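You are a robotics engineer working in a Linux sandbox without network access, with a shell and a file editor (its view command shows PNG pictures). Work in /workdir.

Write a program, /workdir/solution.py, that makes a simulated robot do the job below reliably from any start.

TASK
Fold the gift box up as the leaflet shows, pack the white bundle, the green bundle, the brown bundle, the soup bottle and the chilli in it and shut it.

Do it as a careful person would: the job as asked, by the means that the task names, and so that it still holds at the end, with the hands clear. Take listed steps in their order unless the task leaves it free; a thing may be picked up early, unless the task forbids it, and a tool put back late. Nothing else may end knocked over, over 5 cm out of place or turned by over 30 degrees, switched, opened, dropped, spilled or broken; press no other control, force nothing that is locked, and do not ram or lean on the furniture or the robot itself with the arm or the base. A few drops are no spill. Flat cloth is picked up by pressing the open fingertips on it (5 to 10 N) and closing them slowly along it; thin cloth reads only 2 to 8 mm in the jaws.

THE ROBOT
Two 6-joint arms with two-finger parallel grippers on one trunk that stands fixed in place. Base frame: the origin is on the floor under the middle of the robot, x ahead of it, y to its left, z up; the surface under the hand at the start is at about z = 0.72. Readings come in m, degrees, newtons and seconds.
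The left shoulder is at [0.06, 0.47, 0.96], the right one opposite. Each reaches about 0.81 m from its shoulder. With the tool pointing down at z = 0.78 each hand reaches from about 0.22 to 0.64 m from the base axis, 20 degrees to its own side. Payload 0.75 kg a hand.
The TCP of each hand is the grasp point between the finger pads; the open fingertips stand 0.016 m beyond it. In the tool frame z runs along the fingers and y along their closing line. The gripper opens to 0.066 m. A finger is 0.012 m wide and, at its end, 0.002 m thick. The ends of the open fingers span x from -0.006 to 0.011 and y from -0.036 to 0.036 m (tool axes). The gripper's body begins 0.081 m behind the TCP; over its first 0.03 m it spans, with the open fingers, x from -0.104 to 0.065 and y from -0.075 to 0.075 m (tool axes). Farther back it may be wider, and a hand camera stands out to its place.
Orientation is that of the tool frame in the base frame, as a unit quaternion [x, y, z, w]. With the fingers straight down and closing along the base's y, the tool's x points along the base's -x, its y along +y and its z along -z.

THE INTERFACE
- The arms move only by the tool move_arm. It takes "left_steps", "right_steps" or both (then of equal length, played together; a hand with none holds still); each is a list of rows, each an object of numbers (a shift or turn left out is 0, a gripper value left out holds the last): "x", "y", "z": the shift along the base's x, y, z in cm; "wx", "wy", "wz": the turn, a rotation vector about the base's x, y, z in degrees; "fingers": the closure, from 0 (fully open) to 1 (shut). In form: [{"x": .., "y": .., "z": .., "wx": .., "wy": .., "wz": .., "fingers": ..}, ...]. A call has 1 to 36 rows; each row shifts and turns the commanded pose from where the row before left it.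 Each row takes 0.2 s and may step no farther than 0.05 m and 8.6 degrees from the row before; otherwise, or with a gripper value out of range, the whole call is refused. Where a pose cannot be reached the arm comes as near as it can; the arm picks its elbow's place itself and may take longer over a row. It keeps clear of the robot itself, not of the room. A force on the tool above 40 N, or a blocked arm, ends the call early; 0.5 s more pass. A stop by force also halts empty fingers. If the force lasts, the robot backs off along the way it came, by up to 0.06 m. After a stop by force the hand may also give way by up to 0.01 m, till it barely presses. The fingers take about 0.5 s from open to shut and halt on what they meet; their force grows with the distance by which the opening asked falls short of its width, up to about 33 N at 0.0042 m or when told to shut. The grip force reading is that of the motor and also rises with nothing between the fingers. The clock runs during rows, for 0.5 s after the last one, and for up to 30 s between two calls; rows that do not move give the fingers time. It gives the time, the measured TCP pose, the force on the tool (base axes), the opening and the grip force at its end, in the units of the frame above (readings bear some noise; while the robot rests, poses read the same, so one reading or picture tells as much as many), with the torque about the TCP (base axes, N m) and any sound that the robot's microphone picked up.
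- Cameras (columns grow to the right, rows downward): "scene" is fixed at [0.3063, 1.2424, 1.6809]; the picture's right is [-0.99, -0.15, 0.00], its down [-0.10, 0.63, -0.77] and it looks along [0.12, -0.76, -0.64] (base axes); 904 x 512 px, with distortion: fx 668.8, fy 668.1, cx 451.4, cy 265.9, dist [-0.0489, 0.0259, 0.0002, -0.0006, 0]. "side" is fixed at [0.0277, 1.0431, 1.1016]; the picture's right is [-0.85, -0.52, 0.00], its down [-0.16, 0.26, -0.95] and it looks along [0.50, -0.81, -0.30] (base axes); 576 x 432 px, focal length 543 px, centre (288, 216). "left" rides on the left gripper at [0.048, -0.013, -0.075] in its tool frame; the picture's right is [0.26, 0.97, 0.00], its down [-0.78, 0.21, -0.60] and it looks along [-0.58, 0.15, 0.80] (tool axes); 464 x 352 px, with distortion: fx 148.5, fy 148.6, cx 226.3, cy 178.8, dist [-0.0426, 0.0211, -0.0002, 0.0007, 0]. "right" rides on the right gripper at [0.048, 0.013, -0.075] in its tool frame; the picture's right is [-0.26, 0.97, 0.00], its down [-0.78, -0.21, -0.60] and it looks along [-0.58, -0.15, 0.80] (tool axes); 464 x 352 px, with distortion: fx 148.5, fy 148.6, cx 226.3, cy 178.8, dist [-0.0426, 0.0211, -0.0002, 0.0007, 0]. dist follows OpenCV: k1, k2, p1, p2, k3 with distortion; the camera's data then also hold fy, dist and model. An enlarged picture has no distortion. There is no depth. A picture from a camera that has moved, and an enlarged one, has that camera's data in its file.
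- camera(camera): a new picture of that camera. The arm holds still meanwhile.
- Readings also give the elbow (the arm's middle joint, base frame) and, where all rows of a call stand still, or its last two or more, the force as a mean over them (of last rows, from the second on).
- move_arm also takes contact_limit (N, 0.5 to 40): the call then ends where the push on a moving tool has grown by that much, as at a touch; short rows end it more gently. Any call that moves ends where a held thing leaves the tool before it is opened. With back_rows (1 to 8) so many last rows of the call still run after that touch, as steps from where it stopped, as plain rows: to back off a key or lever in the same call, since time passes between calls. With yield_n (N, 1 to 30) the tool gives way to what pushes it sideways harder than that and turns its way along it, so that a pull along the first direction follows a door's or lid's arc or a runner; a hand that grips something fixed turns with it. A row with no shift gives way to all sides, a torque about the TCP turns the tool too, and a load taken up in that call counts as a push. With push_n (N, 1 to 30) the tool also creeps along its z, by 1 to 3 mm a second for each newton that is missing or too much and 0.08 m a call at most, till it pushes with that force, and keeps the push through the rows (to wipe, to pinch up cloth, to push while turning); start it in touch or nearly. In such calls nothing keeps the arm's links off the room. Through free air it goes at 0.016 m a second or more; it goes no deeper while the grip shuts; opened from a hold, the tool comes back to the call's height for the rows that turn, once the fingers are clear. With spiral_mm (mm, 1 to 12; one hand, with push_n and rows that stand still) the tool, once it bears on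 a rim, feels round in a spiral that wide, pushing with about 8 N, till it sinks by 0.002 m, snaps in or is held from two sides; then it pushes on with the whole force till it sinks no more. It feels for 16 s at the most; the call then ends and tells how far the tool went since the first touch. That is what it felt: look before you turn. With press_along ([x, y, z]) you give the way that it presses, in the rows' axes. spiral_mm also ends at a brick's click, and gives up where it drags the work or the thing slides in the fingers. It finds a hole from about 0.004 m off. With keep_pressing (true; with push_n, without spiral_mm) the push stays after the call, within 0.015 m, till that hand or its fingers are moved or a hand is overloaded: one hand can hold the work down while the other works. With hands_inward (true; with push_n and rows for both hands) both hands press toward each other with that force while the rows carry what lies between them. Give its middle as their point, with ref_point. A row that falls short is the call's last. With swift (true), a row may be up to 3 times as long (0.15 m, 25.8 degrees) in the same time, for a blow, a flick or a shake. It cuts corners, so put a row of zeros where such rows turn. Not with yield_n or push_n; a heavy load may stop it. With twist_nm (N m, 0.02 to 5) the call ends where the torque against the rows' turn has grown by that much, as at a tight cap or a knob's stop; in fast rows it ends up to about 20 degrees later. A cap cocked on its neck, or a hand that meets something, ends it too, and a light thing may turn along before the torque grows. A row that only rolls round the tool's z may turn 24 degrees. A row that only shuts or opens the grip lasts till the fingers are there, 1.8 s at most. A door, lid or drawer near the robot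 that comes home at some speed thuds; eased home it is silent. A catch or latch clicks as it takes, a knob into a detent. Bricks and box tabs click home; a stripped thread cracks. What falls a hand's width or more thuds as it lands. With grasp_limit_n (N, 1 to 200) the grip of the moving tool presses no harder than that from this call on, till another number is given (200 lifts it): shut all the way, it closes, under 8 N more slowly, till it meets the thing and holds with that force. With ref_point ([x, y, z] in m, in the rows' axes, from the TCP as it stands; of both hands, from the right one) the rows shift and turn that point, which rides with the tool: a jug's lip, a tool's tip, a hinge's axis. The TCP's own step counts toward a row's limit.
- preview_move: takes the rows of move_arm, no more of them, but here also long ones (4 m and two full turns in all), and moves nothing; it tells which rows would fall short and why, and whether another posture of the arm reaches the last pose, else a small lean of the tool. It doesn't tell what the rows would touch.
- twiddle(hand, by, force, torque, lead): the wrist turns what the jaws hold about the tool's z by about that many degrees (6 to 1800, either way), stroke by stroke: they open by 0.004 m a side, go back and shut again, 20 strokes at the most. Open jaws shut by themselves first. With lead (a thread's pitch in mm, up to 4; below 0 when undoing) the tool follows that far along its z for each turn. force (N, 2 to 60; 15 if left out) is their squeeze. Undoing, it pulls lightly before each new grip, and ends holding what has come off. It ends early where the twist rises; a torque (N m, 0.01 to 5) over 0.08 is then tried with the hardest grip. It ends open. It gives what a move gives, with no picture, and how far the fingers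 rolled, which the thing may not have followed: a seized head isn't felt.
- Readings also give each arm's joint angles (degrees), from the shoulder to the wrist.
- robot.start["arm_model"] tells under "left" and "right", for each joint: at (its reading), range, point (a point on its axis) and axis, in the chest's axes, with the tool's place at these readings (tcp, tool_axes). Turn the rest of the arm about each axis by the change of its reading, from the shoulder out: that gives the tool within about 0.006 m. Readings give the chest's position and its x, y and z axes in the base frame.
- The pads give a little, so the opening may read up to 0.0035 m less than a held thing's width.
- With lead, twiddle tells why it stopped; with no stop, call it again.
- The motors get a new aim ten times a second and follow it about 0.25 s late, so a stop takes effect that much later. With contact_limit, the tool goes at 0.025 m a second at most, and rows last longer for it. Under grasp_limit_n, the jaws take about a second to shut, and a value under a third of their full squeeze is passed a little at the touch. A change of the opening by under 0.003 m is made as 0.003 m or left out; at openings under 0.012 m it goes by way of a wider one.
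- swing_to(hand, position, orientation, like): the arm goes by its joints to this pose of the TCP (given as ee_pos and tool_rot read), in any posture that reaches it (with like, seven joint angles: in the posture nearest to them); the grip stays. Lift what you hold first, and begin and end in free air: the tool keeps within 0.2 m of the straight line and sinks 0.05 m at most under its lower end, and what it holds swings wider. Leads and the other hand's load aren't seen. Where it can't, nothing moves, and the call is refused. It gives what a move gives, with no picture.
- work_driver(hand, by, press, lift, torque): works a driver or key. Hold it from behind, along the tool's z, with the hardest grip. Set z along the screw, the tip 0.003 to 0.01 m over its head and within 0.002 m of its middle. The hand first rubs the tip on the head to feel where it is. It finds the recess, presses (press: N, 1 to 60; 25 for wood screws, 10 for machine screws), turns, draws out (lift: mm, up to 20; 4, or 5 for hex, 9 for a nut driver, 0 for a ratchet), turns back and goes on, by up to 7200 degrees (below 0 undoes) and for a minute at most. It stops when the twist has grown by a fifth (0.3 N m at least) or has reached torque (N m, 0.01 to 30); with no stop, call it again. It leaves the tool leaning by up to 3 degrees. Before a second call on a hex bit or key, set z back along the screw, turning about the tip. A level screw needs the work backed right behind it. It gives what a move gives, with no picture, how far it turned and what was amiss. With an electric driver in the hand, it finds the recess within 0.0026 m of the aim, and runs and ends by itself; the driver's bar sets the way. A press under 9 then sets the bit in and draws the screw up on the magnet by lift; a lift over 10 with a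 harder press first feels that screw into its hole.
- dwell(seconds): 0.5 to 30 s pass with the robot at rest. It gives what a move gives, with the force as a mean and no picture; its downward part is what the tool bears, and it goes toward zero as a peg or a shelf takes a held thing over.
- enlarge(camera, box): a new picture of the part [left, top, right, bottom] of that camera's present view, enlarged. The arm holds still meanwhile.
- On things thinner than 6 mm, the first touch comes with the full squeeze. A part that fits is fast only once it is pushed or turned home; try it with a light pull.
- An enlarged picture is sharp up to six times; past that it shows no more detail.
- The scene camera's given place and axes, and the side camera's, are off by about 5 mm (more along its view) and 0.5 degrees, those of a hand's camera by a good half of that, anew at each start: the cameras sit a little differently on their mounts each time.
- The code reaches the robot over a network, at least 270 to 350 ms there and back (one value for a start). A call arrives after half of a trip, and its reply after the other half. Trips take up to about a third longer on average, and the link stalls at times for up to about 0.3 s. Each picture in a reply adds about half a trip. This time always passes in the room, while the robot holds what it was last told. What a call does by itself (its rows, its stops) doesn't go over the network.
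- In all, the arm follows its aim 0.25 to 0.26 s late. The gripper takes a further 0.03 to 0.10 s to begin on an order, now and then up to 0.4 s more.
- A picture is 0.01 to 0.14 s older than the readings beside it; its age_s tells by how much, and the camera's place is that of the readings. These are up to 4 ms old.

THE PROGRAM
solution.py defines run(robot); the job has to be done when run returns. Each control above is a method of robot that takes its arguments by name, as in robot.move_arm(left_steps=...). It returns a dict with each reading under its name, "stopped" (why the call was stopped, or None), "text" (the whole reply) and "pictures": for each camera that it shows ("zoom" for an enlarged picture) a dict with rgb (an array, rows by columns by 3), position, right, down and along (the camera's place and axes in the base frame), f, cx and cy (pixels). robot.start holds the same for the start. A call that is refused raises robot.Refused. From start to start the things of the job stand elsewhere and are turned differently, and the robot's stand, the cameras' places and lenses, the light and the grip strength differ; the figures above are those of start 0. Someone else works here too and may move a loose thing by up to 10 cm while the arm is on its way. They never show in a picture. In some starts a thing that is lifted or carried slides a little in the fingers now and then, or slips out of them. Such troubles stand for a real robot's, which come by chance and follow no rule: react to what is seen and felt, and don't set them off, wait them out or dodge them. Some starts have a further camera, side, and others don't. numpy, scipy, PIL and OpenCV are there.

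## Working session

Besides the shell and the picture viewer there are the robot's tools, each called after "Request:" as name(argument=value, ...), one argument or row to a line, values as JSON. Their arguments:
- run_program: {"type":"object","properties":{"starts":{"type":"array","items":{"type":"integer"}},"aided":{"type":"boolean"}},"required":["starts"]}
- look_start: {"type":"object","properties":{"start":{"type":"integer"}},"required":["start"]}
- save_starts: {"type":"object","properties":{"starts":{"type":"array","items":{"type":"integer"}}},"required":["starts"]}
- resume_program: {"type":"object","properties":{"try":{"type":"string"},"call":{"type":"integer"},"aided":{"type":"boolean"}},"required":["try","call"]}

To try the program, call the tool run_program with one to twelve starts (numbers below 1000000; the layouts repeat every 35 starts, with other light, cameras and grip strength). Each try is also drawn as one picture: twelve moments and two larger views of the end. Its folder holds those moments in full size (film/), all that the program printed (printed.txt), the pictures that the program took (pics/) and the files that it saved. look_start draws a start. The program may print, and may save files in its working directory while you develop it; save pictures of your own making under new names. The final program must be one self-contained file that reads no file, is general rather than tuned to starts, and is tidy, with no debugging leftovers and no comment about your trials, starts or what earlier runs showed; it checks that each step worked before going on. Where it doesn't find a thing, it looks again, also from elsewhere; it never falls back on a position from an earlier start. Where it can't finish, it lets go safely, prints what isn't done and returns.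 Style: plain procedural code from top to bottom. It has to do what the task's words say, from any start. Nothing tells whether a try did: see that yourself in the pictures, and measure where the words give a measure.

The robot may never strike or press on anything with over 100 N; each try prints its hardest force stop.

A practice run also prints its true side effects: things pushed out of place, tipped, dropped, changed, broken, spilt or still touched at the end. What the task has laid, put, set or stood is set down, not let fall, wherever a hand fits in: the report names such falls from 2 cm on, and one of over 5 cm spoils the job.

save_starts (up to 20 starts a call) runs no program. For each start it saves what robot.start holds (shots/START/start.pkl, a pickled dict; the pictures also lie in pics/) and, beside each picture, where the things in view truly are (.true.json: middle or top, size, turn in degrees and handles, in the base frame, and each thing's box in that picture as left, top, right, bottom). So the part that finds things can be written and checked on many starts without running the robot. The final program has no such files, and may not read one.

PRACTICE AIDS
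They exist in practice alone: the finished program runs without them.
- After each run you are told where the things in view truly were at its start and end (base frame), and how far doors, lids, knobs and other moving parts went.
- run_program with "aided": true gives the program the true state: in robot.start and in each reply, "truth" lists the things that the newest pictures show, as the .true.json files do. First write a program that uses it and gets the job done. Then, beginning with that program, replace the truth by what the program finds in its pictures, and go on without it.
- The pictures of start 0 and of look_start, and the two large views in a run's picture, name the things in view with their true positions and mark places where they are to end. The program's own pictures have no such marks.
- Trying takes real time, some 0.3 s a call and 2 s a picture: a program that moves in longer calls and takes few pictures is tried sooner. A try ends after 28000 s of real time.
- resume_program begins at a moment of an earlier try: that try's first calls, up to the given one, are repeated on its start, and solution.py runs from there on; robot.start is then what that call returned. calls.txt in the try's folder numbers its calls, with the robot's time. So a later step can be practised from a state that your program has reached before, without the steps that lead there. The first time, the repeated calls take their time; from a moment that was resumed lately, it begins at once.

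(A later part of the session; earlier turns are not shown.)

View /workdir/tmp/m.png

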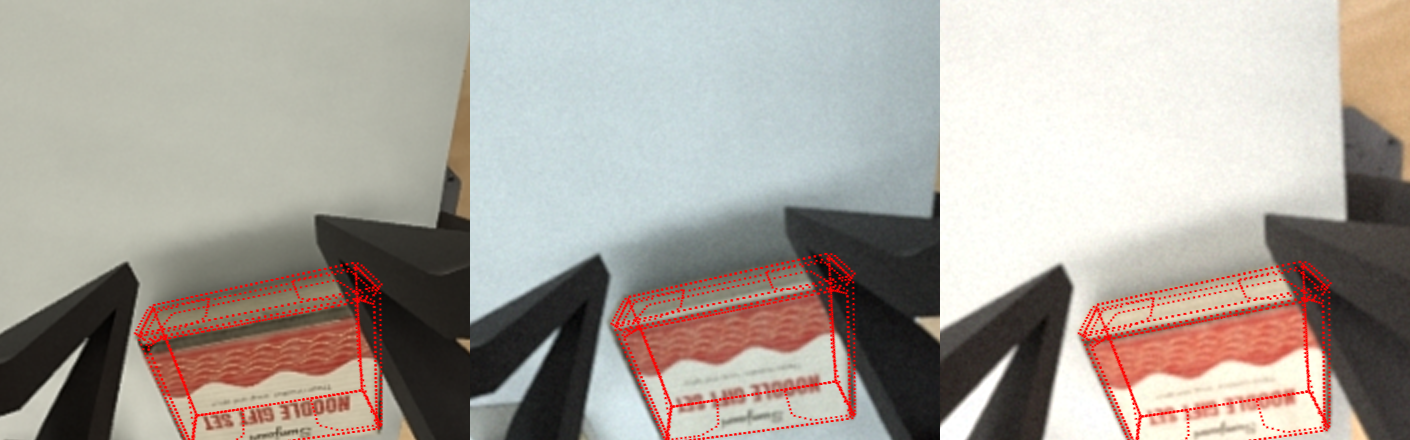

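```bash
cd /workdir/src && wc -l *.py && cat a_arms.py
```

```text
  327 a_arms.py
  362 b_box.py
  110 c_find.py
  241 d_carry.py
   32 dry.py
  476 e_fold.py
    7 ed.py
   16 marg.py
   13 off.py
  110 shim.py
   17 t1.py
   13 t2.py
   14 t3.py
   29 t4.py
    4 x_full.py
    6 x_in.py
   20 x_rec.py
 1797 total
"""Fold the gift box, pack the five things in it and shut it.

Lengths are in mm, angles in degrees and forces in N. The table frame is the base frame with z = 0
on the table. The box frame lies under the middle of the box's floor, with u along the front wall
and v toward the lid. Card springs back, so every crease is first folded well past its final angle.
"""
import itertools
import re

import cv2
import numpy as np
from scipy.optimize import least_squares
from scipy.spatial.transform import Rotation

# What is known so far: the robot, its last reply, each arm, the box and the things to pack.
state = {}


class Trouble(Exception):
    """A step did not work."""


def require(condition, complaint):
    if not condition:
        raise Trouble(complaint)


# ---------------------------------------------------------------------------------------- geometry

UP = np.array([0.0, 0.0, 1.0])
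DOWN = np.diag([-1.0, 1.0, -1.0])


def rx(angle):
    c, s = np.cos(np.radians(angle)), np.sin(np.radians(angle))
    return np.array([[1, 0, 0], [0, c, -s], [0, s, c]])


def ry(angle):
    c, s = np.cos(np.radians(angle)), np.sin(np.radians(angle))
    return np.array([[c, 0, s], [0, 1, 0], [-s, 0, c]])


def rz(angle):
    c, s = np.cos(np.radians(angle)), np.sin(np.radians(angle))
    return np.array([[c, -s, 0], [s, c, 0], [0, 0, 1]])


def matrix(turn):
    return Rotation.from_rotvec(np.radians(turn)).as_matrix()


def turn_of(R):
    return Rotation.from_matrix(R).as_rotvec(degrees=True)


def length(vector):
    return np.linalg.norm(vector, axis=-1)


def pointing(heading, lean_u=0, lean_v=0):
    """Fingers down and closing along v, then turned by heading, the wrist leaning toward u and v."""
    return matrix([-lean_v, lean_u, 0]) @ rz(heading) @ DOWN


def box_frame():
    box = state["box"]
    return rz(box["yaw"]), np.array([box["x"], box["y"], 0])


def in_box_frame(point):
    axes, origin = box_frame()
    return (point - origin) @ axes


# -------------------------------------------------------------------------------------------- arms

HANDS = {"left": -1, "right": 1}
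TABLE_HEIGHT = 720
UPPER_ARM, FOREARM, HAND, ELBOW_KINK = 305.85, 300.0, 199.7, 11.227
LIMITS = np.array([[-175, 175], [-104, 70], [2, 178], [-175, 175], [-105, 126], [-175, 175]])
STIFFNESS = np.array([43, 265, 227, 78, 37, 10.4]) * 1000  # N mm per radian
TIP = np.array([3.0, 0.0, 16.0])  # the point between the fingertips, from the TCP
OPEN = 66
FULL_GRIP = 200
# Corners of the gripper's body and of its cameras, from the tip, in tool axes.
HULL = np.array([(x, side * y, z) for side in (-1, 1) for x, y, z in (
    (22, 75, -97), (-22, 75, -97), (22, 75, -130), (-22, 75, -130),
    (65, 22, -91), (-104, 25, -97), (-120, 25, -130))])


def shoulder(hand):
    return np.array([60.0, -470.0 * HANDS[hand], 960.0 - TABLE_HEIGHT])


def forward(hand, q):
    """The TCP's place, the tool's axes and the Jacobian at the joint angles q."""
    s = HANDS[hand]
    R1 = rz(s * q[0])
    R3 = R1 @ ry(q[1] + q[2] - 90)
    R4 = R3 @ rx(s * q[3])
    R = R4 @ ry(q[4]) @ rx(s * q[5]) @ ry(90)
    base = shoulder(hand)
    elbow = base + R1 @ ry(q[1] + ELBOW_KINK) @ UP * UPPER_ARM
    wrist = elbow + R3[:, 0] * FOREARM
    p = wrist + R[:, 2] * HAND
    axes = np.array([s * UP, R1[:, 1], R1[:, 1], s * R3[:, 0], R4[:, 1], s * R[:, 2]])
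    pivots = np.array([base, base, elbow, wrist, wrist, wrist])
    return p, R, np.r_[np.cross(axes, p - pivots).T, axes.T]


def inverse(hand, p, R):
    """The joint angles for a pose of the TCP, or None if it is too far."""
    s = HANDS[hand]
    wrist = p - HAND * R[:, 2] - shoulder(hand)
    c = (wrist @ wrist - UPPER_ARM ** 2 - FOREARM ** 2) / (2 * UPPER_ARM * FOREARM)
    if abs(c) > 1:
        return None
    inward = np.arctan2(FOREARM * np.sqrt(1 - c * c), UPPER_ARM + FOREARM * c)
    q1 = np.degrees(np.arctan2(wrist[1], wrist[0]))
    q2 = np.degrees(np.arctan2(length(wrist[:2]), wrist[2]) - inward) - ELBOW_KINK
    q3 = np.degrees(np.arccos(c)) + ELBOW_KINK
    M = (rz(q1) @ ry(q2 + q3 - 90)).T @ R @ ry(-90)
    q4, q5, q6 = np.degrees([np.arctan2(M[1, 0], -M[2, 0]), np.arccos(np.clip(M[0, 0], -1, 1)),
                             np.arctan2(M[0, 1], M[0, 2])])
    return np.array([s * q1, q2, q3, s * q4, q5, s * q6])


def levers(hand, q):
    """The level distances (m) from each joint's axis to the TCP and to the wrist."""
    _, R, J = forward(hand, q)
    return J[2] / 1000, (J[2] - HAND * np.cross(J[3:].T, R[:, 2])[:, 2]) / 1000


def misreading(hand, q, errors):
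    """How far the joints truly lie from their readings: fixed offsets, and flex under the weight."""
    tool, wrist = levers(hand, q)
    return errors[:6] + np.r_[0, errors[6:10] * [wrist[1], wrist[2], tool[3], tool[4]], 0]


def lead(hand, q, load):
    """How far the command must lead each joint to bear the weight and a load, and its friction."""
    tool, wrist = levers(hand, q)
    _, R, J = forward(hand, q)
    torque = J.T @ np.r_[load[:3], load[3:] + np.cross(R @ TIP, load[:3])]
    sag = [0, 2.7 * wrist[1], 2.37 * wrist[2] - 0.56 * tool[2], 2.9 * tool[3], 4.5 * tool[4], 0]
    give = np.degrees(torque / STIFFNESS)
    friction = [0.34, max(0.15, abs(1.55 * wrist[1] + 0.5 * give[1])), 0.19 + abs(0.87 * wrist[2] + 0.45 * give[2]),
                0.16, 0.09, 0.32]
    return sag + give, np.array(friction)


def joints(hand):
    """The joint readings, refined with the TCP's finer reading."""
    reply = state["reply"]
    q = np.delete(reply[hand + "_joint angles"], 2).astype(float)
    p, _, J = forward(hand, q)
    miss = np.array(reply[hand + "_ee_pos"]) * 1000 - TABLE_HEIGHT * UP - p
    q[:3] += np.degrees(np.linalg.lstsq(J[:3, :3], miss, rcond=0.05)[0])
    return q


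def opening(hand):
    return state["reply"][hand + "_gripper_width"] * 1000


def tip_pose(hand, q):
    """Where the tip truly is when the joints read q."""
    p, R, _ = forward(hand, q + misreading(hand, q, state[hand]["errors"]))
    return p + R @ TIP, R


def finger(hand, y=0):
    """The point y along the closing line from the tip, in the box frame."""
    p, R = tip_pose(hand, joints(hand))
    return in_box_frame(p + R[:, 1] * y)


def solve(hand, p, R):
    """The readings at which the tip truly has this pose, or None."""
    q = inverse(hand, p - R @ TIP, R)
    if q is None:
        return None
    errors = state[hand]["errors"]
    q = q - misreading(hand, q - misreading(hand, q, errors), errors)
    within = (q > LIMITS[:, 0] + 1.5).all() and (q < LIMITS[:, 1] - 1.5).all()
    return q if within and q[2] > 20 and q[4] > 7 else None


def solve_nearly(hand, p, R):
    """The same, but with the wrist leaning a little toward the shoulder where that is needed."""
    axis = np.cross(UP, shoulder(hand) - p)
    answers = (solve(hand, p, matrix(lean * axis / length(axis)) @ R) for lean in range(7))
    return next((q for q in answers if q is not None), None)


def over(point, R, width=None, y=0, push=(0, 0, 0)):
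    """An aim in the table frame for the point y along the closing line, pushing there with a force."""
    arm = R[:, 1] * y
    return dict(p=point - arm, R=R, width=width, load=np.r_[push, np.cross(arm, push)])


def at(point, R, width=None, y=0, push=(0, 0, 0)):
    """The same in the box frame."""
    axes, origin = box_frame()
    return over(origin + axes @ point, axes @ R, width, y, axes @ push)


def send(hand, rows, **options):
    state["reply"] = state["robot"].move_arm(**{hand + "_steps": rows}, **options)
    state["clicks"] += state["reply"]["text"].count("click")
    return state["reply"]


def wait(seconds):
    state["reply"] = state["robot"].dwell(seconds=seconds)
    state["clicks"] += state["reply"]["text"].count("click")


def start_afresh(hand):
    """Take the arm as it stands, as the robot does after a stop."""
    q = joints(hand)
    load = np.zeros(6)
    state[hand].update(goal=q, command=q + 0.6 * lead(hand, q, load)[0], load=load, moves=0)


def play(hand, path, free):
    """Drive through a path of (joints, load, width). A move through free air also learns its miss."""
    arm = state[hand]
    last = joints(hand) if free and not arm["load"].any() else arm["goal"]
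    ahead, friction = lead(hand, last, arm["load"])
    side = np.clip((arm["command"] - last - ahead) / friction, -1, 1)
    p, R, _ = forward(hand, arm["command"])
    path = [(last, arm["load"], arm["width"])] + path
    rows, reached = [], []
    for i, (q, load, width) in enumerate(path):
        ahead, friction = lead(hand, q, load)
        side = np.clip(side + (path[max(i, 1)][0] - path[max(i, 1) - 1][0]) / 0.02, -1, 1)
        command = np.clip(q + ahead + side * friction, LIMITS[:, 0] + 0.5, LIMITS[:, 1] - 0.5)
        next_p, next_R, _ = forward(hand, command)
        step = np.r_[(next_p - p) / 10, turn_of(next_R @ R.T)]
        parts = int(max(length(step[:3]) / 4.9, length(step[3:]) / 8.5)) + 1
        row = dict(zip(("x", "y", "z", "wx", "wy", "wz"), map(float, step / parts)))
        if width != arm["width"]:
            row["fingers"] = float(np.clip(1 - width / OPEN, 0, 1))
        rows += [row] * parts
        reached += [i] * parts
        p, R = next_p, next_R
        arm.update(command=command, goal=q, load=load, width=width)
    for first in range(0, len(rows), 36):
        reply = send(hand, rows[first:first + 36])
        if reply["stopped"] or "out of reach" in reply["text"]:
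            start_afresh(hand)
            if free and not reply["stopped"] and length(forward(hand, arm["goal"])[0] - p) < 25:
                return
            require("left the tool" in reply["text"], f"the {hand} arm was stopped on its way")
            row = re.search(r"in row (\d+)", reply["text"])
            done = min(first + (int(row.group(1)) if row else 36), len(rows) - 1)
            arm["width"] = None
            return play(hand, path[reached[done]:], free)
    if free and not arm["load"].any():
        arm["command"] = command + (joints(hand) - q) * (0.35 if arm["moves"] > 1 else 0.8)
        arm["moves"] += 1


def straight_path(hand, q, load, width, aims, step, turn):
    """The path from the joints q through the aims, in steps of at most step and turn, or None."""
    p, R = tip_pose(hand, q)
    path = []
    for aim in aims:
        shift, spin, more = aim["p"] - p, turn_of(aim["R"] @ R.T), aim["load"] - load
        wider = 0 if aim["width"] is None else aim["width"] - width
        count = int(np.ceil(max(1, length(shift) / step, length(spin) / turn, length(more[:3]) / 10)))
        for t in np.arange(1, count + 1) / count:
            before, q = q, solve_nearly(hand, p + shift * t, matrix(spin * t) @ R)
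            if q is None or np.abs(q - before).max() > 90:
                return None
            path.append((q, load + more * t, width + wider * t))
        p, R, load, width = aim["p"], aim["R"], aim["load"], width + wider
    return path


def move(hand, *aims, step=30, turn=6, free=True):
    arm = state[hand]
    path = straight_path(hand, arm["goal"], arm["load"], arm["width"], aims, step, turn)
    require(path, f"the {hand} arm cannot reach where it has to go")
    play(hand, path, free)


def work(hand, *aims, step=30, turn=6):
    """A move in touch with something."""
    move(hand, *aims, step=step, turn=turn, free=False)


def swing(hand, aim):
    """Go through free air by the joints."""
    arm = state[hand]
    q = solve_nearly(hand, aim["p"], aim["R"])
    require(q is not None, f"the {hand} arm cannot reach where it has to go")
    way = q - arm["goal"]
    count = int(max(np.abs(way) @ [1.6, 1.6, 1.2, 0.5, 0.5, 0.5], np.abs(way).max()) / 7) + 1
    width = arm["width"] if aim["width"] is None else aim["width"]
    play(hand, [(arm["goal"] + way * (i + 1) / count, np.zeros(6), width) for i in range(count)], True)


def grip(hand, width, force=FULL_GRIP):
    send(hand, [{"fingers": float(np.clip(1 - width / OPEN, 0, 1))}], grasp_limit_n=force)
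    state[hand]["width"] = width


def press(hand, force, y=0):
    """Press down where the hand stands."""
    state[hand]["goal"] = joints(hand)
    R = box_frame()[0].T @ tip_pose(hand, joints(hand))[1]
    work(hand, at(finger(hand, y) - UP, R, y=y, push=-force * UP))


def rise(hand, height, width=None):
    """Stop pushing and go straight up."""
    p, R = tip_pose(hand, state[hand]["goal"])
    move(hand, over(p, R), over([p[0], p[1], max(height, p[2])], R, width))


def rest(hand):
    swing(hand, over((360, 30 - 330 * HANDS[hand], 170), pointing(45 * HANDS[hand])))
```

```bash
cd /workdir/src && cat e_fold.py
```

```text
# ------------------------------------------------------------------------------------------ folding

# Where the box lies for each part of the work, so that both arms reach what they have to:
# x, y, yaw and how far the yaw may be off.
SIDES_STATION = (398, 85, 5, 2.5)
PRYING_STATION = (405, 145, 5, 9)
FRONT_STATION = (385, -25, 0, 2)
LID_STATION = (395, -62, 0, 2.5)


def hold(hand, spot, R, width, force=20):
    """Press the fingertips on flat card."""
    hover(hand, (*spot, 120), R, OPEN)
    move(hand, at((*spot, 70), R, width), at((*spot, 15), R))
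    work(hand, at((*spot, 3), R), step=3)
    press(hand, force)
    require(finger(hand)[2] < 10, f"the {hand} hand did not get down to the card")


def drag(hand, poses, pull):
    """Pull the box through these poses (x, y, yaw) under the pressing fingertips, and let go."""
    point, R = finger(hand), tip_pose(hand, joints(hand))[1]
    for pose in poses + poses[-1:]:
        state["box"].update(zip(POSE, pose))
        start, end = tip_pose(hand, joints(hand))[0], at(point, R)["p"]
        push = pull * (end - start) / max(4, length(end - start)) - 14 * UP
        work(hand, over(start, R, push=push), over(end, R, push=push), step=12)
    press(hand, 0)
    rise(hand, 120)


def slide(station):
    """Drag the box to a station by its floor, and turn it by its lid while the other hand pins the floor."""
    x, y, yaw, tolerance = state["station"] = station
    pin = np.array([0, -25, 0])
    for slack in np.linspace(1, 1.5, 10):
        left, right = (box_frame()[0].T @ pointing(90, 0, lean) for lean in (20, -np.interp(y, [50, 145], [20, 42])))
        hover("left", (0, 25, 120), left, OPEN)
        (axes, origin), turn = box_frame(), yaw - state["box"]["yaw"]
        way = np.array([x, y, 0]) + rz(yaw) @ pin - origin - axes @ pin
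        if length(way) < 5 * slack and abs(turn) < tolerance * slack:
            return
        if length(way) > 12 or abs(turn) < tolerance * slack:
            hold("left", (0, 25), left, 0, 14)
            drag("left", [(*(origin + way)[:2], state["box"]["yaw"])], 3.5)
            continue
        spot = np.clip(2.5 * state["box"]["yaw"], -80, 80), 265
        swing("left", at((*spot, 120), pointing(-90)))
        hold("right", pin[:2], right, 0, 7)
        hold("left", spot, pointing(-90), 0, 14)
        axes, origin = box_frame()
        drag("left", [(*(origin + axes @ pin - rz(angle) @ pin)[:2], angle)
                      for angle in state["box"]["yaw"] + turn * np.array([0.6, 1.2])], 5)
        rise("right", 120)
        rest("right")
    raise Trouble("the box can't be slid into place")


def crease(name, along):
    """A point of a panel's crease on the table, the way out from it and the panel's depth."""
    panel = PANELS[name]
    out = np.cross(UP, panel["axis"])
    hinge = panel["hinge"] + np.abs(panel["axis"]) * along
    return hinge, out, ((panel["outline"] - hinge[:2]) @ out[:2]).max()


def pry(hand, name, along, heading):
    """Lift a flat panel's edge: one finger stands on the crease, the other rocks the edge up.

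    First the hand leans outward till the inner finger slips, which shows that the outer one is on the table.
    """
    if state["box"].get(name, 0) > 8:
        return
    hinge, out, depth = crease(name, along)
    inner = -np.sign(pointing(heading)[:, 1] @ out) / 2
    width, point = depth + 11, hinge - 6.5 * out

    def leaning(angle):
        return pointing(heading, *(angle * out[:2]))

    for lean, force in ((3, 12), (2.5, 12), (1.5, 11), (3.5, 12), (0.5, 12), (3, 14), (2, 10), (4.5, 12)):
        R, y = leaning(lean), inner * width
        hover(hand, point + 100 * UP, R, width, y)
        move(hand, at(point + 25 * UP, R, y=y))
        move(hand, at(point + 10 * UP, R, y=y), step=8)
        work(hand, at(point + 3 * UP, R, y=y), step=2)
        press(hand, 20, y)
        grip(hand, 0, force)
        gripped, pivot = opening(hand), finger(hand, inner * opening(hand))
        while opening(hand) > max(gripped - 1.5, depth - 2) and lean < 8:
            lean += 0.5
            work(hand, at(pivot, leaning(lean), y=inner * gripped, push=-21 * UP))
        y = inner * opening(hand)
        pivot = finger(hand, y)
        if -9 < opening(hand) - depth < 9:
            work(hand, *[at(pivot, leaning(a), y=y, push=-21 * UP) for a in (*np.arange(lean, -1.2, -0.4), -36)], turn=3)
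            if opening(hand) > depth - 12:
                R = leaning(-36)
                move(hand, at(pivot, R, width, y, push=-10 * UP), at(pivot + 8 * UP, R, y=y),
                     at(pivot + 80 * UP, leaning(-15), y=y))
                state["box"][name] = 16
                return
        press(hand, 0)
        rise(hand, 100)
        rest("right")
        slide(state["station"])
    raise Trouble(f"the {name} panel can't be lifted off the table")


def push_over(hand, name, along, R, end, force=0, seconds=0):
    """Hook a finger under a pried panel, push it over to the angle end, press it there and let go."""
    hinge, out, depth = crease(name, along)
    y = OPEN / 2 * np.sign(R[:, 1] @ out)
    start = state["box"][name]

    def ray(angle):
        return out * np.cos(np.radians(angle)) + UP * np.sin(np.radians(angle))

    def behind(angle):
        reach, below = np.interp(angle, [60, 100], [depth, depth - 9]), np.interp(angle, [60, 100], [16, 0])
        point = hinge + reach * ray(angle) + (HALF_CARD - below) * UP - HALF_CARD * ray(angle + 90)
        return np.maximum(point, [-np.inf, -np.inf, 3])

    outside = hinge + out * (depth * ray(start) @ out + 8)
    move(hand, at(outside + 80 * UP, R, OPEN, y))
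    move(hand, at(outside + max(5, behind(start)[2]) * UP, R, y=y), step=15)
    work(hand, *[at(behind(angle), R, y=y, push=2.5 * ray(max(angle, 60) + 90))
                 for angle in np.linspace(start, end, 12)], step=6)
    if force:
        work(hand, at(behind(end + 8), R, y=y, push=(2.5 + 0.1 * force) * ray(end + 90) - 0.9 * force * UP))
    if seconds:
        wait(seconds)
    clear = behind(0.5 * end) + 5 * out
    move(hand, *[at(point, R, y=y) for point in (behind(110), behind(90), clear, clear + 60 * UP)], step=12)


def fold_up(name, along, R, wanted, overfolds):
    """Overfold a pried panel with the left hand until it stays at the wanted angle or beyond."""
    hinge, out, _ = crease(name, along)
    above = hinge - 25 * out + 130 * UP
    hover("left", above, R, OPEN)
    for overfold in overfolds:
        if state["box"][name] < wanted:
            push_over("left", name, along, R, *overfold)
            state["box"][name] = wanted + 5
            state["box"].update({ear: -40 for ear, panel in PANELS.items() if panel["parent"] == name})
            hover("left", above, R, OPEN)
    require(state["box"][name] > wanted - 4, f"the {name} does not stay up")


def twist_ear(hand, name, heading):
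    """Take an ear of a standing side by its faces and turn it in, well past the right angle."""
    hinge = PANELS[name]["hinge"]
    s, t = np.sign(hinge[:2])

    def on_ear(angle, height=36):
        turn = rz(s * t * angle)
        return hinge + turn @ [0, t * 36, height], turn @ pointing(heading)

    for _ in range(3):
        if state["box"][name] > 60:
            return
        hover(hand, *on_ear(-12, 110), OPEN)
        move(hand, at(*on_ear(-12, 80)), at(*on_ear(-12)), step=15)
        grip(hand, 0, 25)
        held = 0.7 < opening(hand) < 8
        if held:
            work(hand, *[at(*on_ear(angle)) for angle in np.linspace(-12, 160, 25)], turn=8)
            held = opening(hand) > 0.7
            work(hand, *[at(*on_ear(angle)) for angle in np.linspace(160, 88, 10)], turn=8)
        grip(hand, 30)
        rise(hand, 110)
        if held:
            state["box"][name] = 83
    require(state["box"][name] > 60, f"the {name} can't be turned in")


def measure_arms():
    slide(SIDES_STATION)
    rest("left")
    calibrate(NEAR_STANDS)


def pry_sides():
    slide(PRYING_STATION)
    pry("left", "far side", 45, -90)
    pry("left", "near side", 0, -90)


def raise_sides_and_back_ears():
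    slide(SIDES_STATION)
    rest("left")
    hold("right", (15, -70), pointing(-90, 0, -30), 20)
    for end, along in (("near", 20), ("far", 40)):
        if state["box"].get(end + " back ear", 0) < 60:
            fold_up(end + " side", along, pointing(90, 0, 10), 89, [(140, 20, 15), (142, 21, 30), (144, 21, 30)])
    twist_ear("left", "far back ear", -90)
    twist_ear("left", "near back ear", 90)
    rise("right", 110)
    rest("right")


def turn_front_ears_in():
    slide(FRONT_STATION)
    hold("left", (0, 25), pointing(90, 0, 20), 40)
    twist_ear("right", "far front ear", 90)
    twist_ear("right", "near front ear", -90)
    rise("left", 130)


FRONT_U = 60  # where along the front wall the right hand works
WALL_TOP = 57


def front_ray(angle):
    return rx(-angle) @ [0, -1, 0]


def lift_front_wall():
    """Get the shut fingers under the front wall and push it upright."""
    R, foot = pointing(0, 0, -42), np.array([FRONT_U, -81.5, HALF_CARD])
    hover("right", (FRONT_U, -150, 110), pointing(60, 0, -15), OPEN)
    move("right", at((FRONT_U, -207, 90), R, 0))
    move("right", at((FRONT_U, -207, 60), R), at((FRONT_U, -207, 5), R), step=15)
    move("right", at((FRONT_U, -188, 4), R), step=5)
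    work("right", *[at(foot + np.interp(a, [0, 60], [104, 90]) * front_ray(a), R, push=1.5 * front_ray(max(a, 45) + 90))
                    for a in np.linspace(5, 88, 16)], step=10)
    state["box"].update(front=50, top=20, inner=20)


def roll_inner_wall():
    """Open the fingers to push the inner wall over the ears and down, then pinch both walls at the foot.

    The pinch jams if it is too high, or so low that the wall's edge catches on the pad.
    """
    def lowered(z):
        share, width = np.interp(z, [20, 55], [0, 1]), np.interp(z, [30, 55], [41, 50])
        return at((FRONT_U, -43, z), pointing(0, 6 - 6 * share, -25 * share), width, width / 2, push=-4 * UP)

    def pinched(z, width, force=0):
        return at((FRONT_U, -84, z), pointing(0, 6), width, -width / 2, push=-force * UP)

    R, top = pointing(0, 0, -25), np.array([FRONT_U, -81.5, 54.7])
    work("right", at(top + 35 * front_ray(95), R, 0, push=1.5 * front_ray(190)),
         *[at(top + 35 * front_ray(a), R, 52, 26, push=a / 60 * front_ray(a + 90)) for a in range(110, 180, 11)],
         lowered(52), step=6)
    for depth in (12.5, 17, 9, 21):
        work("right", *map(lowered, (42, 30, 20)), step=4)
        for z in range(18, -2, -2):
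            if finger("right")[2] > depth:
                work("right", lowered(z))
        z = finger("right")[2] - 4
        work("right", pinched(z, 30, 1), pinched(z, 10), step=2)
        grip("right", 0)
        for _ in range(3):
            if opening("right") > 11:
                wait(2)
        if opening("right") < 12:
            break
        work("right", pinched(z + 5, 42), step=2)
    require(7 < opening("right") < 12, "the inner wall did not fold down")


def hold_wall_top(hand, u, R):
    """Press the shut fingertips on the narrow top of the front wall."""
    for v in (-79, -82, -76, -79):
        rise(hand, 110)
        hover(hand, (u, v, 110), R, OPEN)
        move(hand, at((u, v, 85), R, 0), at((u, v, 68), R), step=10)
        work(hand, at((u, v, WALL_TOP - 1), R), at((u, v, WALL_TOP - 3), R, push=-4 * UP), step=3)
        if finger(hand)[2] > WALL_TOP - 4:
            return press(hand, 10)
    raise Trouble("the top of the front wall can't be felt")


def lock_front_wall():
    """Press on the top of the double wall and ease the pinch, till the tabs click home."""
    state["fixed"] = ("front", "top", "inner", "far side", "near side", "far front ear", "near front ear")
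    state["box"].update(dict.fromkeys(state["fixed"], 90))
    hold_wall_top("left", -68, pointing(75, -20, 14))
    for force in (20, 24, 28):
        grip("right", 0, 3)
        press("left", force)
        grip("right", 13, 3)
        if state["clicks"] >= 2:
            break
        press("left", 6)
        grip("right", 0)
    rise("left", 110)
    grip("right", 30)
    rise("right", 110)
    if state["clicks"] < 2:
        state["fixed"] = ()
        state["box"].update(front=55, top=50, inner=55)
        raise Trouble("the tabs did not click home")


def fold_front_wall():
    pry("right", "inner", 0, 0)
    hold("left", (0, 25), pointing(90, 0, 28), 40)
    lift_front_wall()
    roll_inner_wall()
    lock_front_wall()


def raise_wings_and_flap():
    """The wings must stand square to pass inside the walls; the flap's spring is to hold the lid shut."""
    rest("right")
    slide(LID_STATION)
    pry("left", "far wing", 240, -90)
    pry("left", "near wing", 240, -90)
    pry("left", "flap", 0, 0)
    rest("left")
    hold("right", (-40, 175), pointing(-90, 0, -30), 0)
    for name in ("near wing", "far wing"):
        fold_up(name, 250, pointing(90, 0, 10), 88, [(168, 5), (168, 12, 5), (168, 18, 15)])
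    fold_up("flap", 60, pointing(0), 49, [(116,), (125,), (135,)])
    rise("right", 130)
    rest("left")


def on_lid(back, lid, along, above=0):
    """A point of the lid, at these angles of the back wall's and the lid's creases."""
    return np.array([0, 81.5, HALF_CARD]) + rx(back) @ ([0, 53.2, 0] + rx(lid) @ [0, along, above])


def on_flap(back, lid, flap, along, above=0):
    return on_lid(back, lid, 153.1) + rx(back + lid + flap) @ [0, along, above]


def lift_lid():
    """Hold the front wall down, lift the lid by its flap, then get under it and push it upright."""
    hold_wall_top("right", 0, pointing(0, 0, -35))

    def by_flap(back, along=22):
        return on_flap(back, back / 3, 56, along), pointing(0, 0, 34 - back * 4 / 3)

    hover("left", *by_flap(0, 110), OPEN)
    move("left", at(*by_flap(0, 80), 42), at(*by_flap(0)))
    grip("left", 0, 25)
    work("left", *[at(*by_flap(a), push=0.7 * rx(a) @ UP) for a in np.linspace(0, 44, 10)], step=15)
    work("left", *[at(*by_flap(a)) for a in np.linspace(44, 15, 5)], step=15)
    held = 0.7 < opening("left") < 8
    grip("left", 50)
    move("left", at(*by_flap(15, 85)))
    require(held, "the lid's flap was not in the fingers")
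    R = pointing(0, 0, 42)
    move("left", at((0, 350, 130), pointing(0, 0, 10), 0), at((0, 310, 15), R))
    move("left", at((0, 270, 15), R), step=10)
    aims = []
    for back, lid in np.linspace((14, 0), (88, 30), 14):
        along, above = np.interp(back + lid, [20, 70], [138, 125]), np.interp(back + lid, [20, 70], [-20, -2])
        aims.append(at(on_lid(back, lid, along, above), R, push=0.7 * rx(back + lid) @ UP))
    work("left", *aims, at(on_lid(88, 35, 95, -2), R), step=15)


def felt_lid():
    """The lid's angle, from the height of the left finger that bears on it."""
    return 91 - np.degrees(np.arcsin(np.clip((finger("left", -OPEN / 2)[2] - WALL_TOP) / 61, -1, 1)))


def lower_lid(first, last, force):
    """One left finger backs the box and one lowers the lid, as hard as it takes. Gives that force."""
    def astride(lid):
        return at(on_lid(89, lid, 61, -2), pointing(0, 0, min(45, 98 - lid)), OPEN, -OPEN / 2, push=-force * UP)

    work("left", *map(astride, np.linspace(first, last, 2 + abs(last - first) // 3)), step=8)
    while felt_lid() < last - 1.5 and force < 14:
        force += min(3, 0.6 * (last - felt_lid()))
        work("left", astride(last))
    return force


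def lid_is_down():
    """Whether, seen from the front, the lid's red print begins right behind the front wall."""
    state["fixed"] = tuple(PANELS)[1:]
    state["box"].update(dict.fromkeys(state["fixed"], 90))
    swing("right", at((0, -170, 170), pointing(90, 0, 10), OPEN))
    view = see_box("right")
    axes, origin = box_frame()
    band = origin + table_grid((-70, -58), (70, -52), 2, WALL_TOP) @ axes.T
    return sample(tones(view)["red"], project(view, band)).mean() > 0.3


def shut_lid():
    """Lower the lid step by step, while the right hand bends the flap in past the front wall."""
    R = pointing(0, 0, -35)

    def bending(lid, flap):
        along, force = np.interp(lid, [70, 80], [32, 19]), np.interp(flap, [70, 106], [0, 1.5])
        return at(on_flap(89, lid, flap, along, -3), R, push=force * rx(89 + lid + flap) @ UP)

    force = lower_lid(42, 52, 1.5)
    press("right", 0)
    move("right", at((0, -85, 66), R), at((0, -150, 90), R))
    lid = 52
    for flap in (107, 115, 122):
        force = lower_lid(lid, 62, min(force, 4))
        move("right", at((0, -150, 150), R), bending(62, 0))
        work("right", *[bending(62, angle) for angle in np.linspace(0, flap, 14)], step=6)
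        for lid in range(65, 81, 3):
            work("right", bending(min(lid, felt_lid() + 4), flap), step=4)
            force = lower_lid(lid - 3, lid, force)
        work("right", at((0, -88, 68), R), step=4)
        move("right", at((0, -150, 120), R))
        lid = 92
        force = lower_lid(80, lid, min(force, 5))
        if felt_lid() > 89:
            break
    tucked = felt_lid() > 89
    rise("left", 120)
    rest("left")
    require(tucked, "the lid's flap did not go in")
    require(lid_is_down(), "the lid does not stay down")
    rest("right")


def let_go():
    """Stop pushing, open the fingers and take the hands away."""
    for hand in HANDS:
        try:
            start_afresh(hand)
            press(hand, 0)
            grip(hand, min(OPEN, opening(hand) + 15))
            rise(hand, 130)
            rest(hand)
        except (Trouble, state["robot"].Refused) as trouble:
            print(f"The {hand} hand could not be taken away: {trouble}.")


def look_around():
    rest("right")
    calibrate(FAR_STANDS)


def pack_things():
    for name in THINGS:
        if name not in state["packed"]:
            bring(name, pack=True)
            state["packed"].append(name)


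# A step that goes wrong is begun again; it leaves out what is done already.
STEPS = [look_around, clear_table, measure_arms, pry_sides, raise_sides_and_back_ears, clear_table,
         turn_front_ears_in, fold_front_wall, raise_wings_and_flap, pack_things, lift_lid, shut_lid]


def begin(robot):
    state.clear()
    state.update(robot=robot, reply=robot.start, clicks=0, rounds=[], searches=0, things={}, packed=[],
                 fixed=(), box=dict(zip(POSE, SIDES_STATION)))
    for hand in HANDS:
        state[hand] = dict(errors=np.zeros(16), width=opening(hand))
        start_afresh(hand)


def attempt(step):
    """Tells whether the step worked."""
    try:
        step()
    except (Trouble, state["robot"].Refused) as trouble:
        print(f"Trouble: {trouble}.")
        let_go()
        return False
    return True


def run(robot):
    begin(robot)
    for number, step in enumerate(STEPS):
        if not any(attempt(step) for _ in range(3)):
            print("Not done: " + ", ".join(left.__name__.replace("_", " ") for left in STEPS[number:]))
            return
    print("The box is folded, packed and shut.")
```

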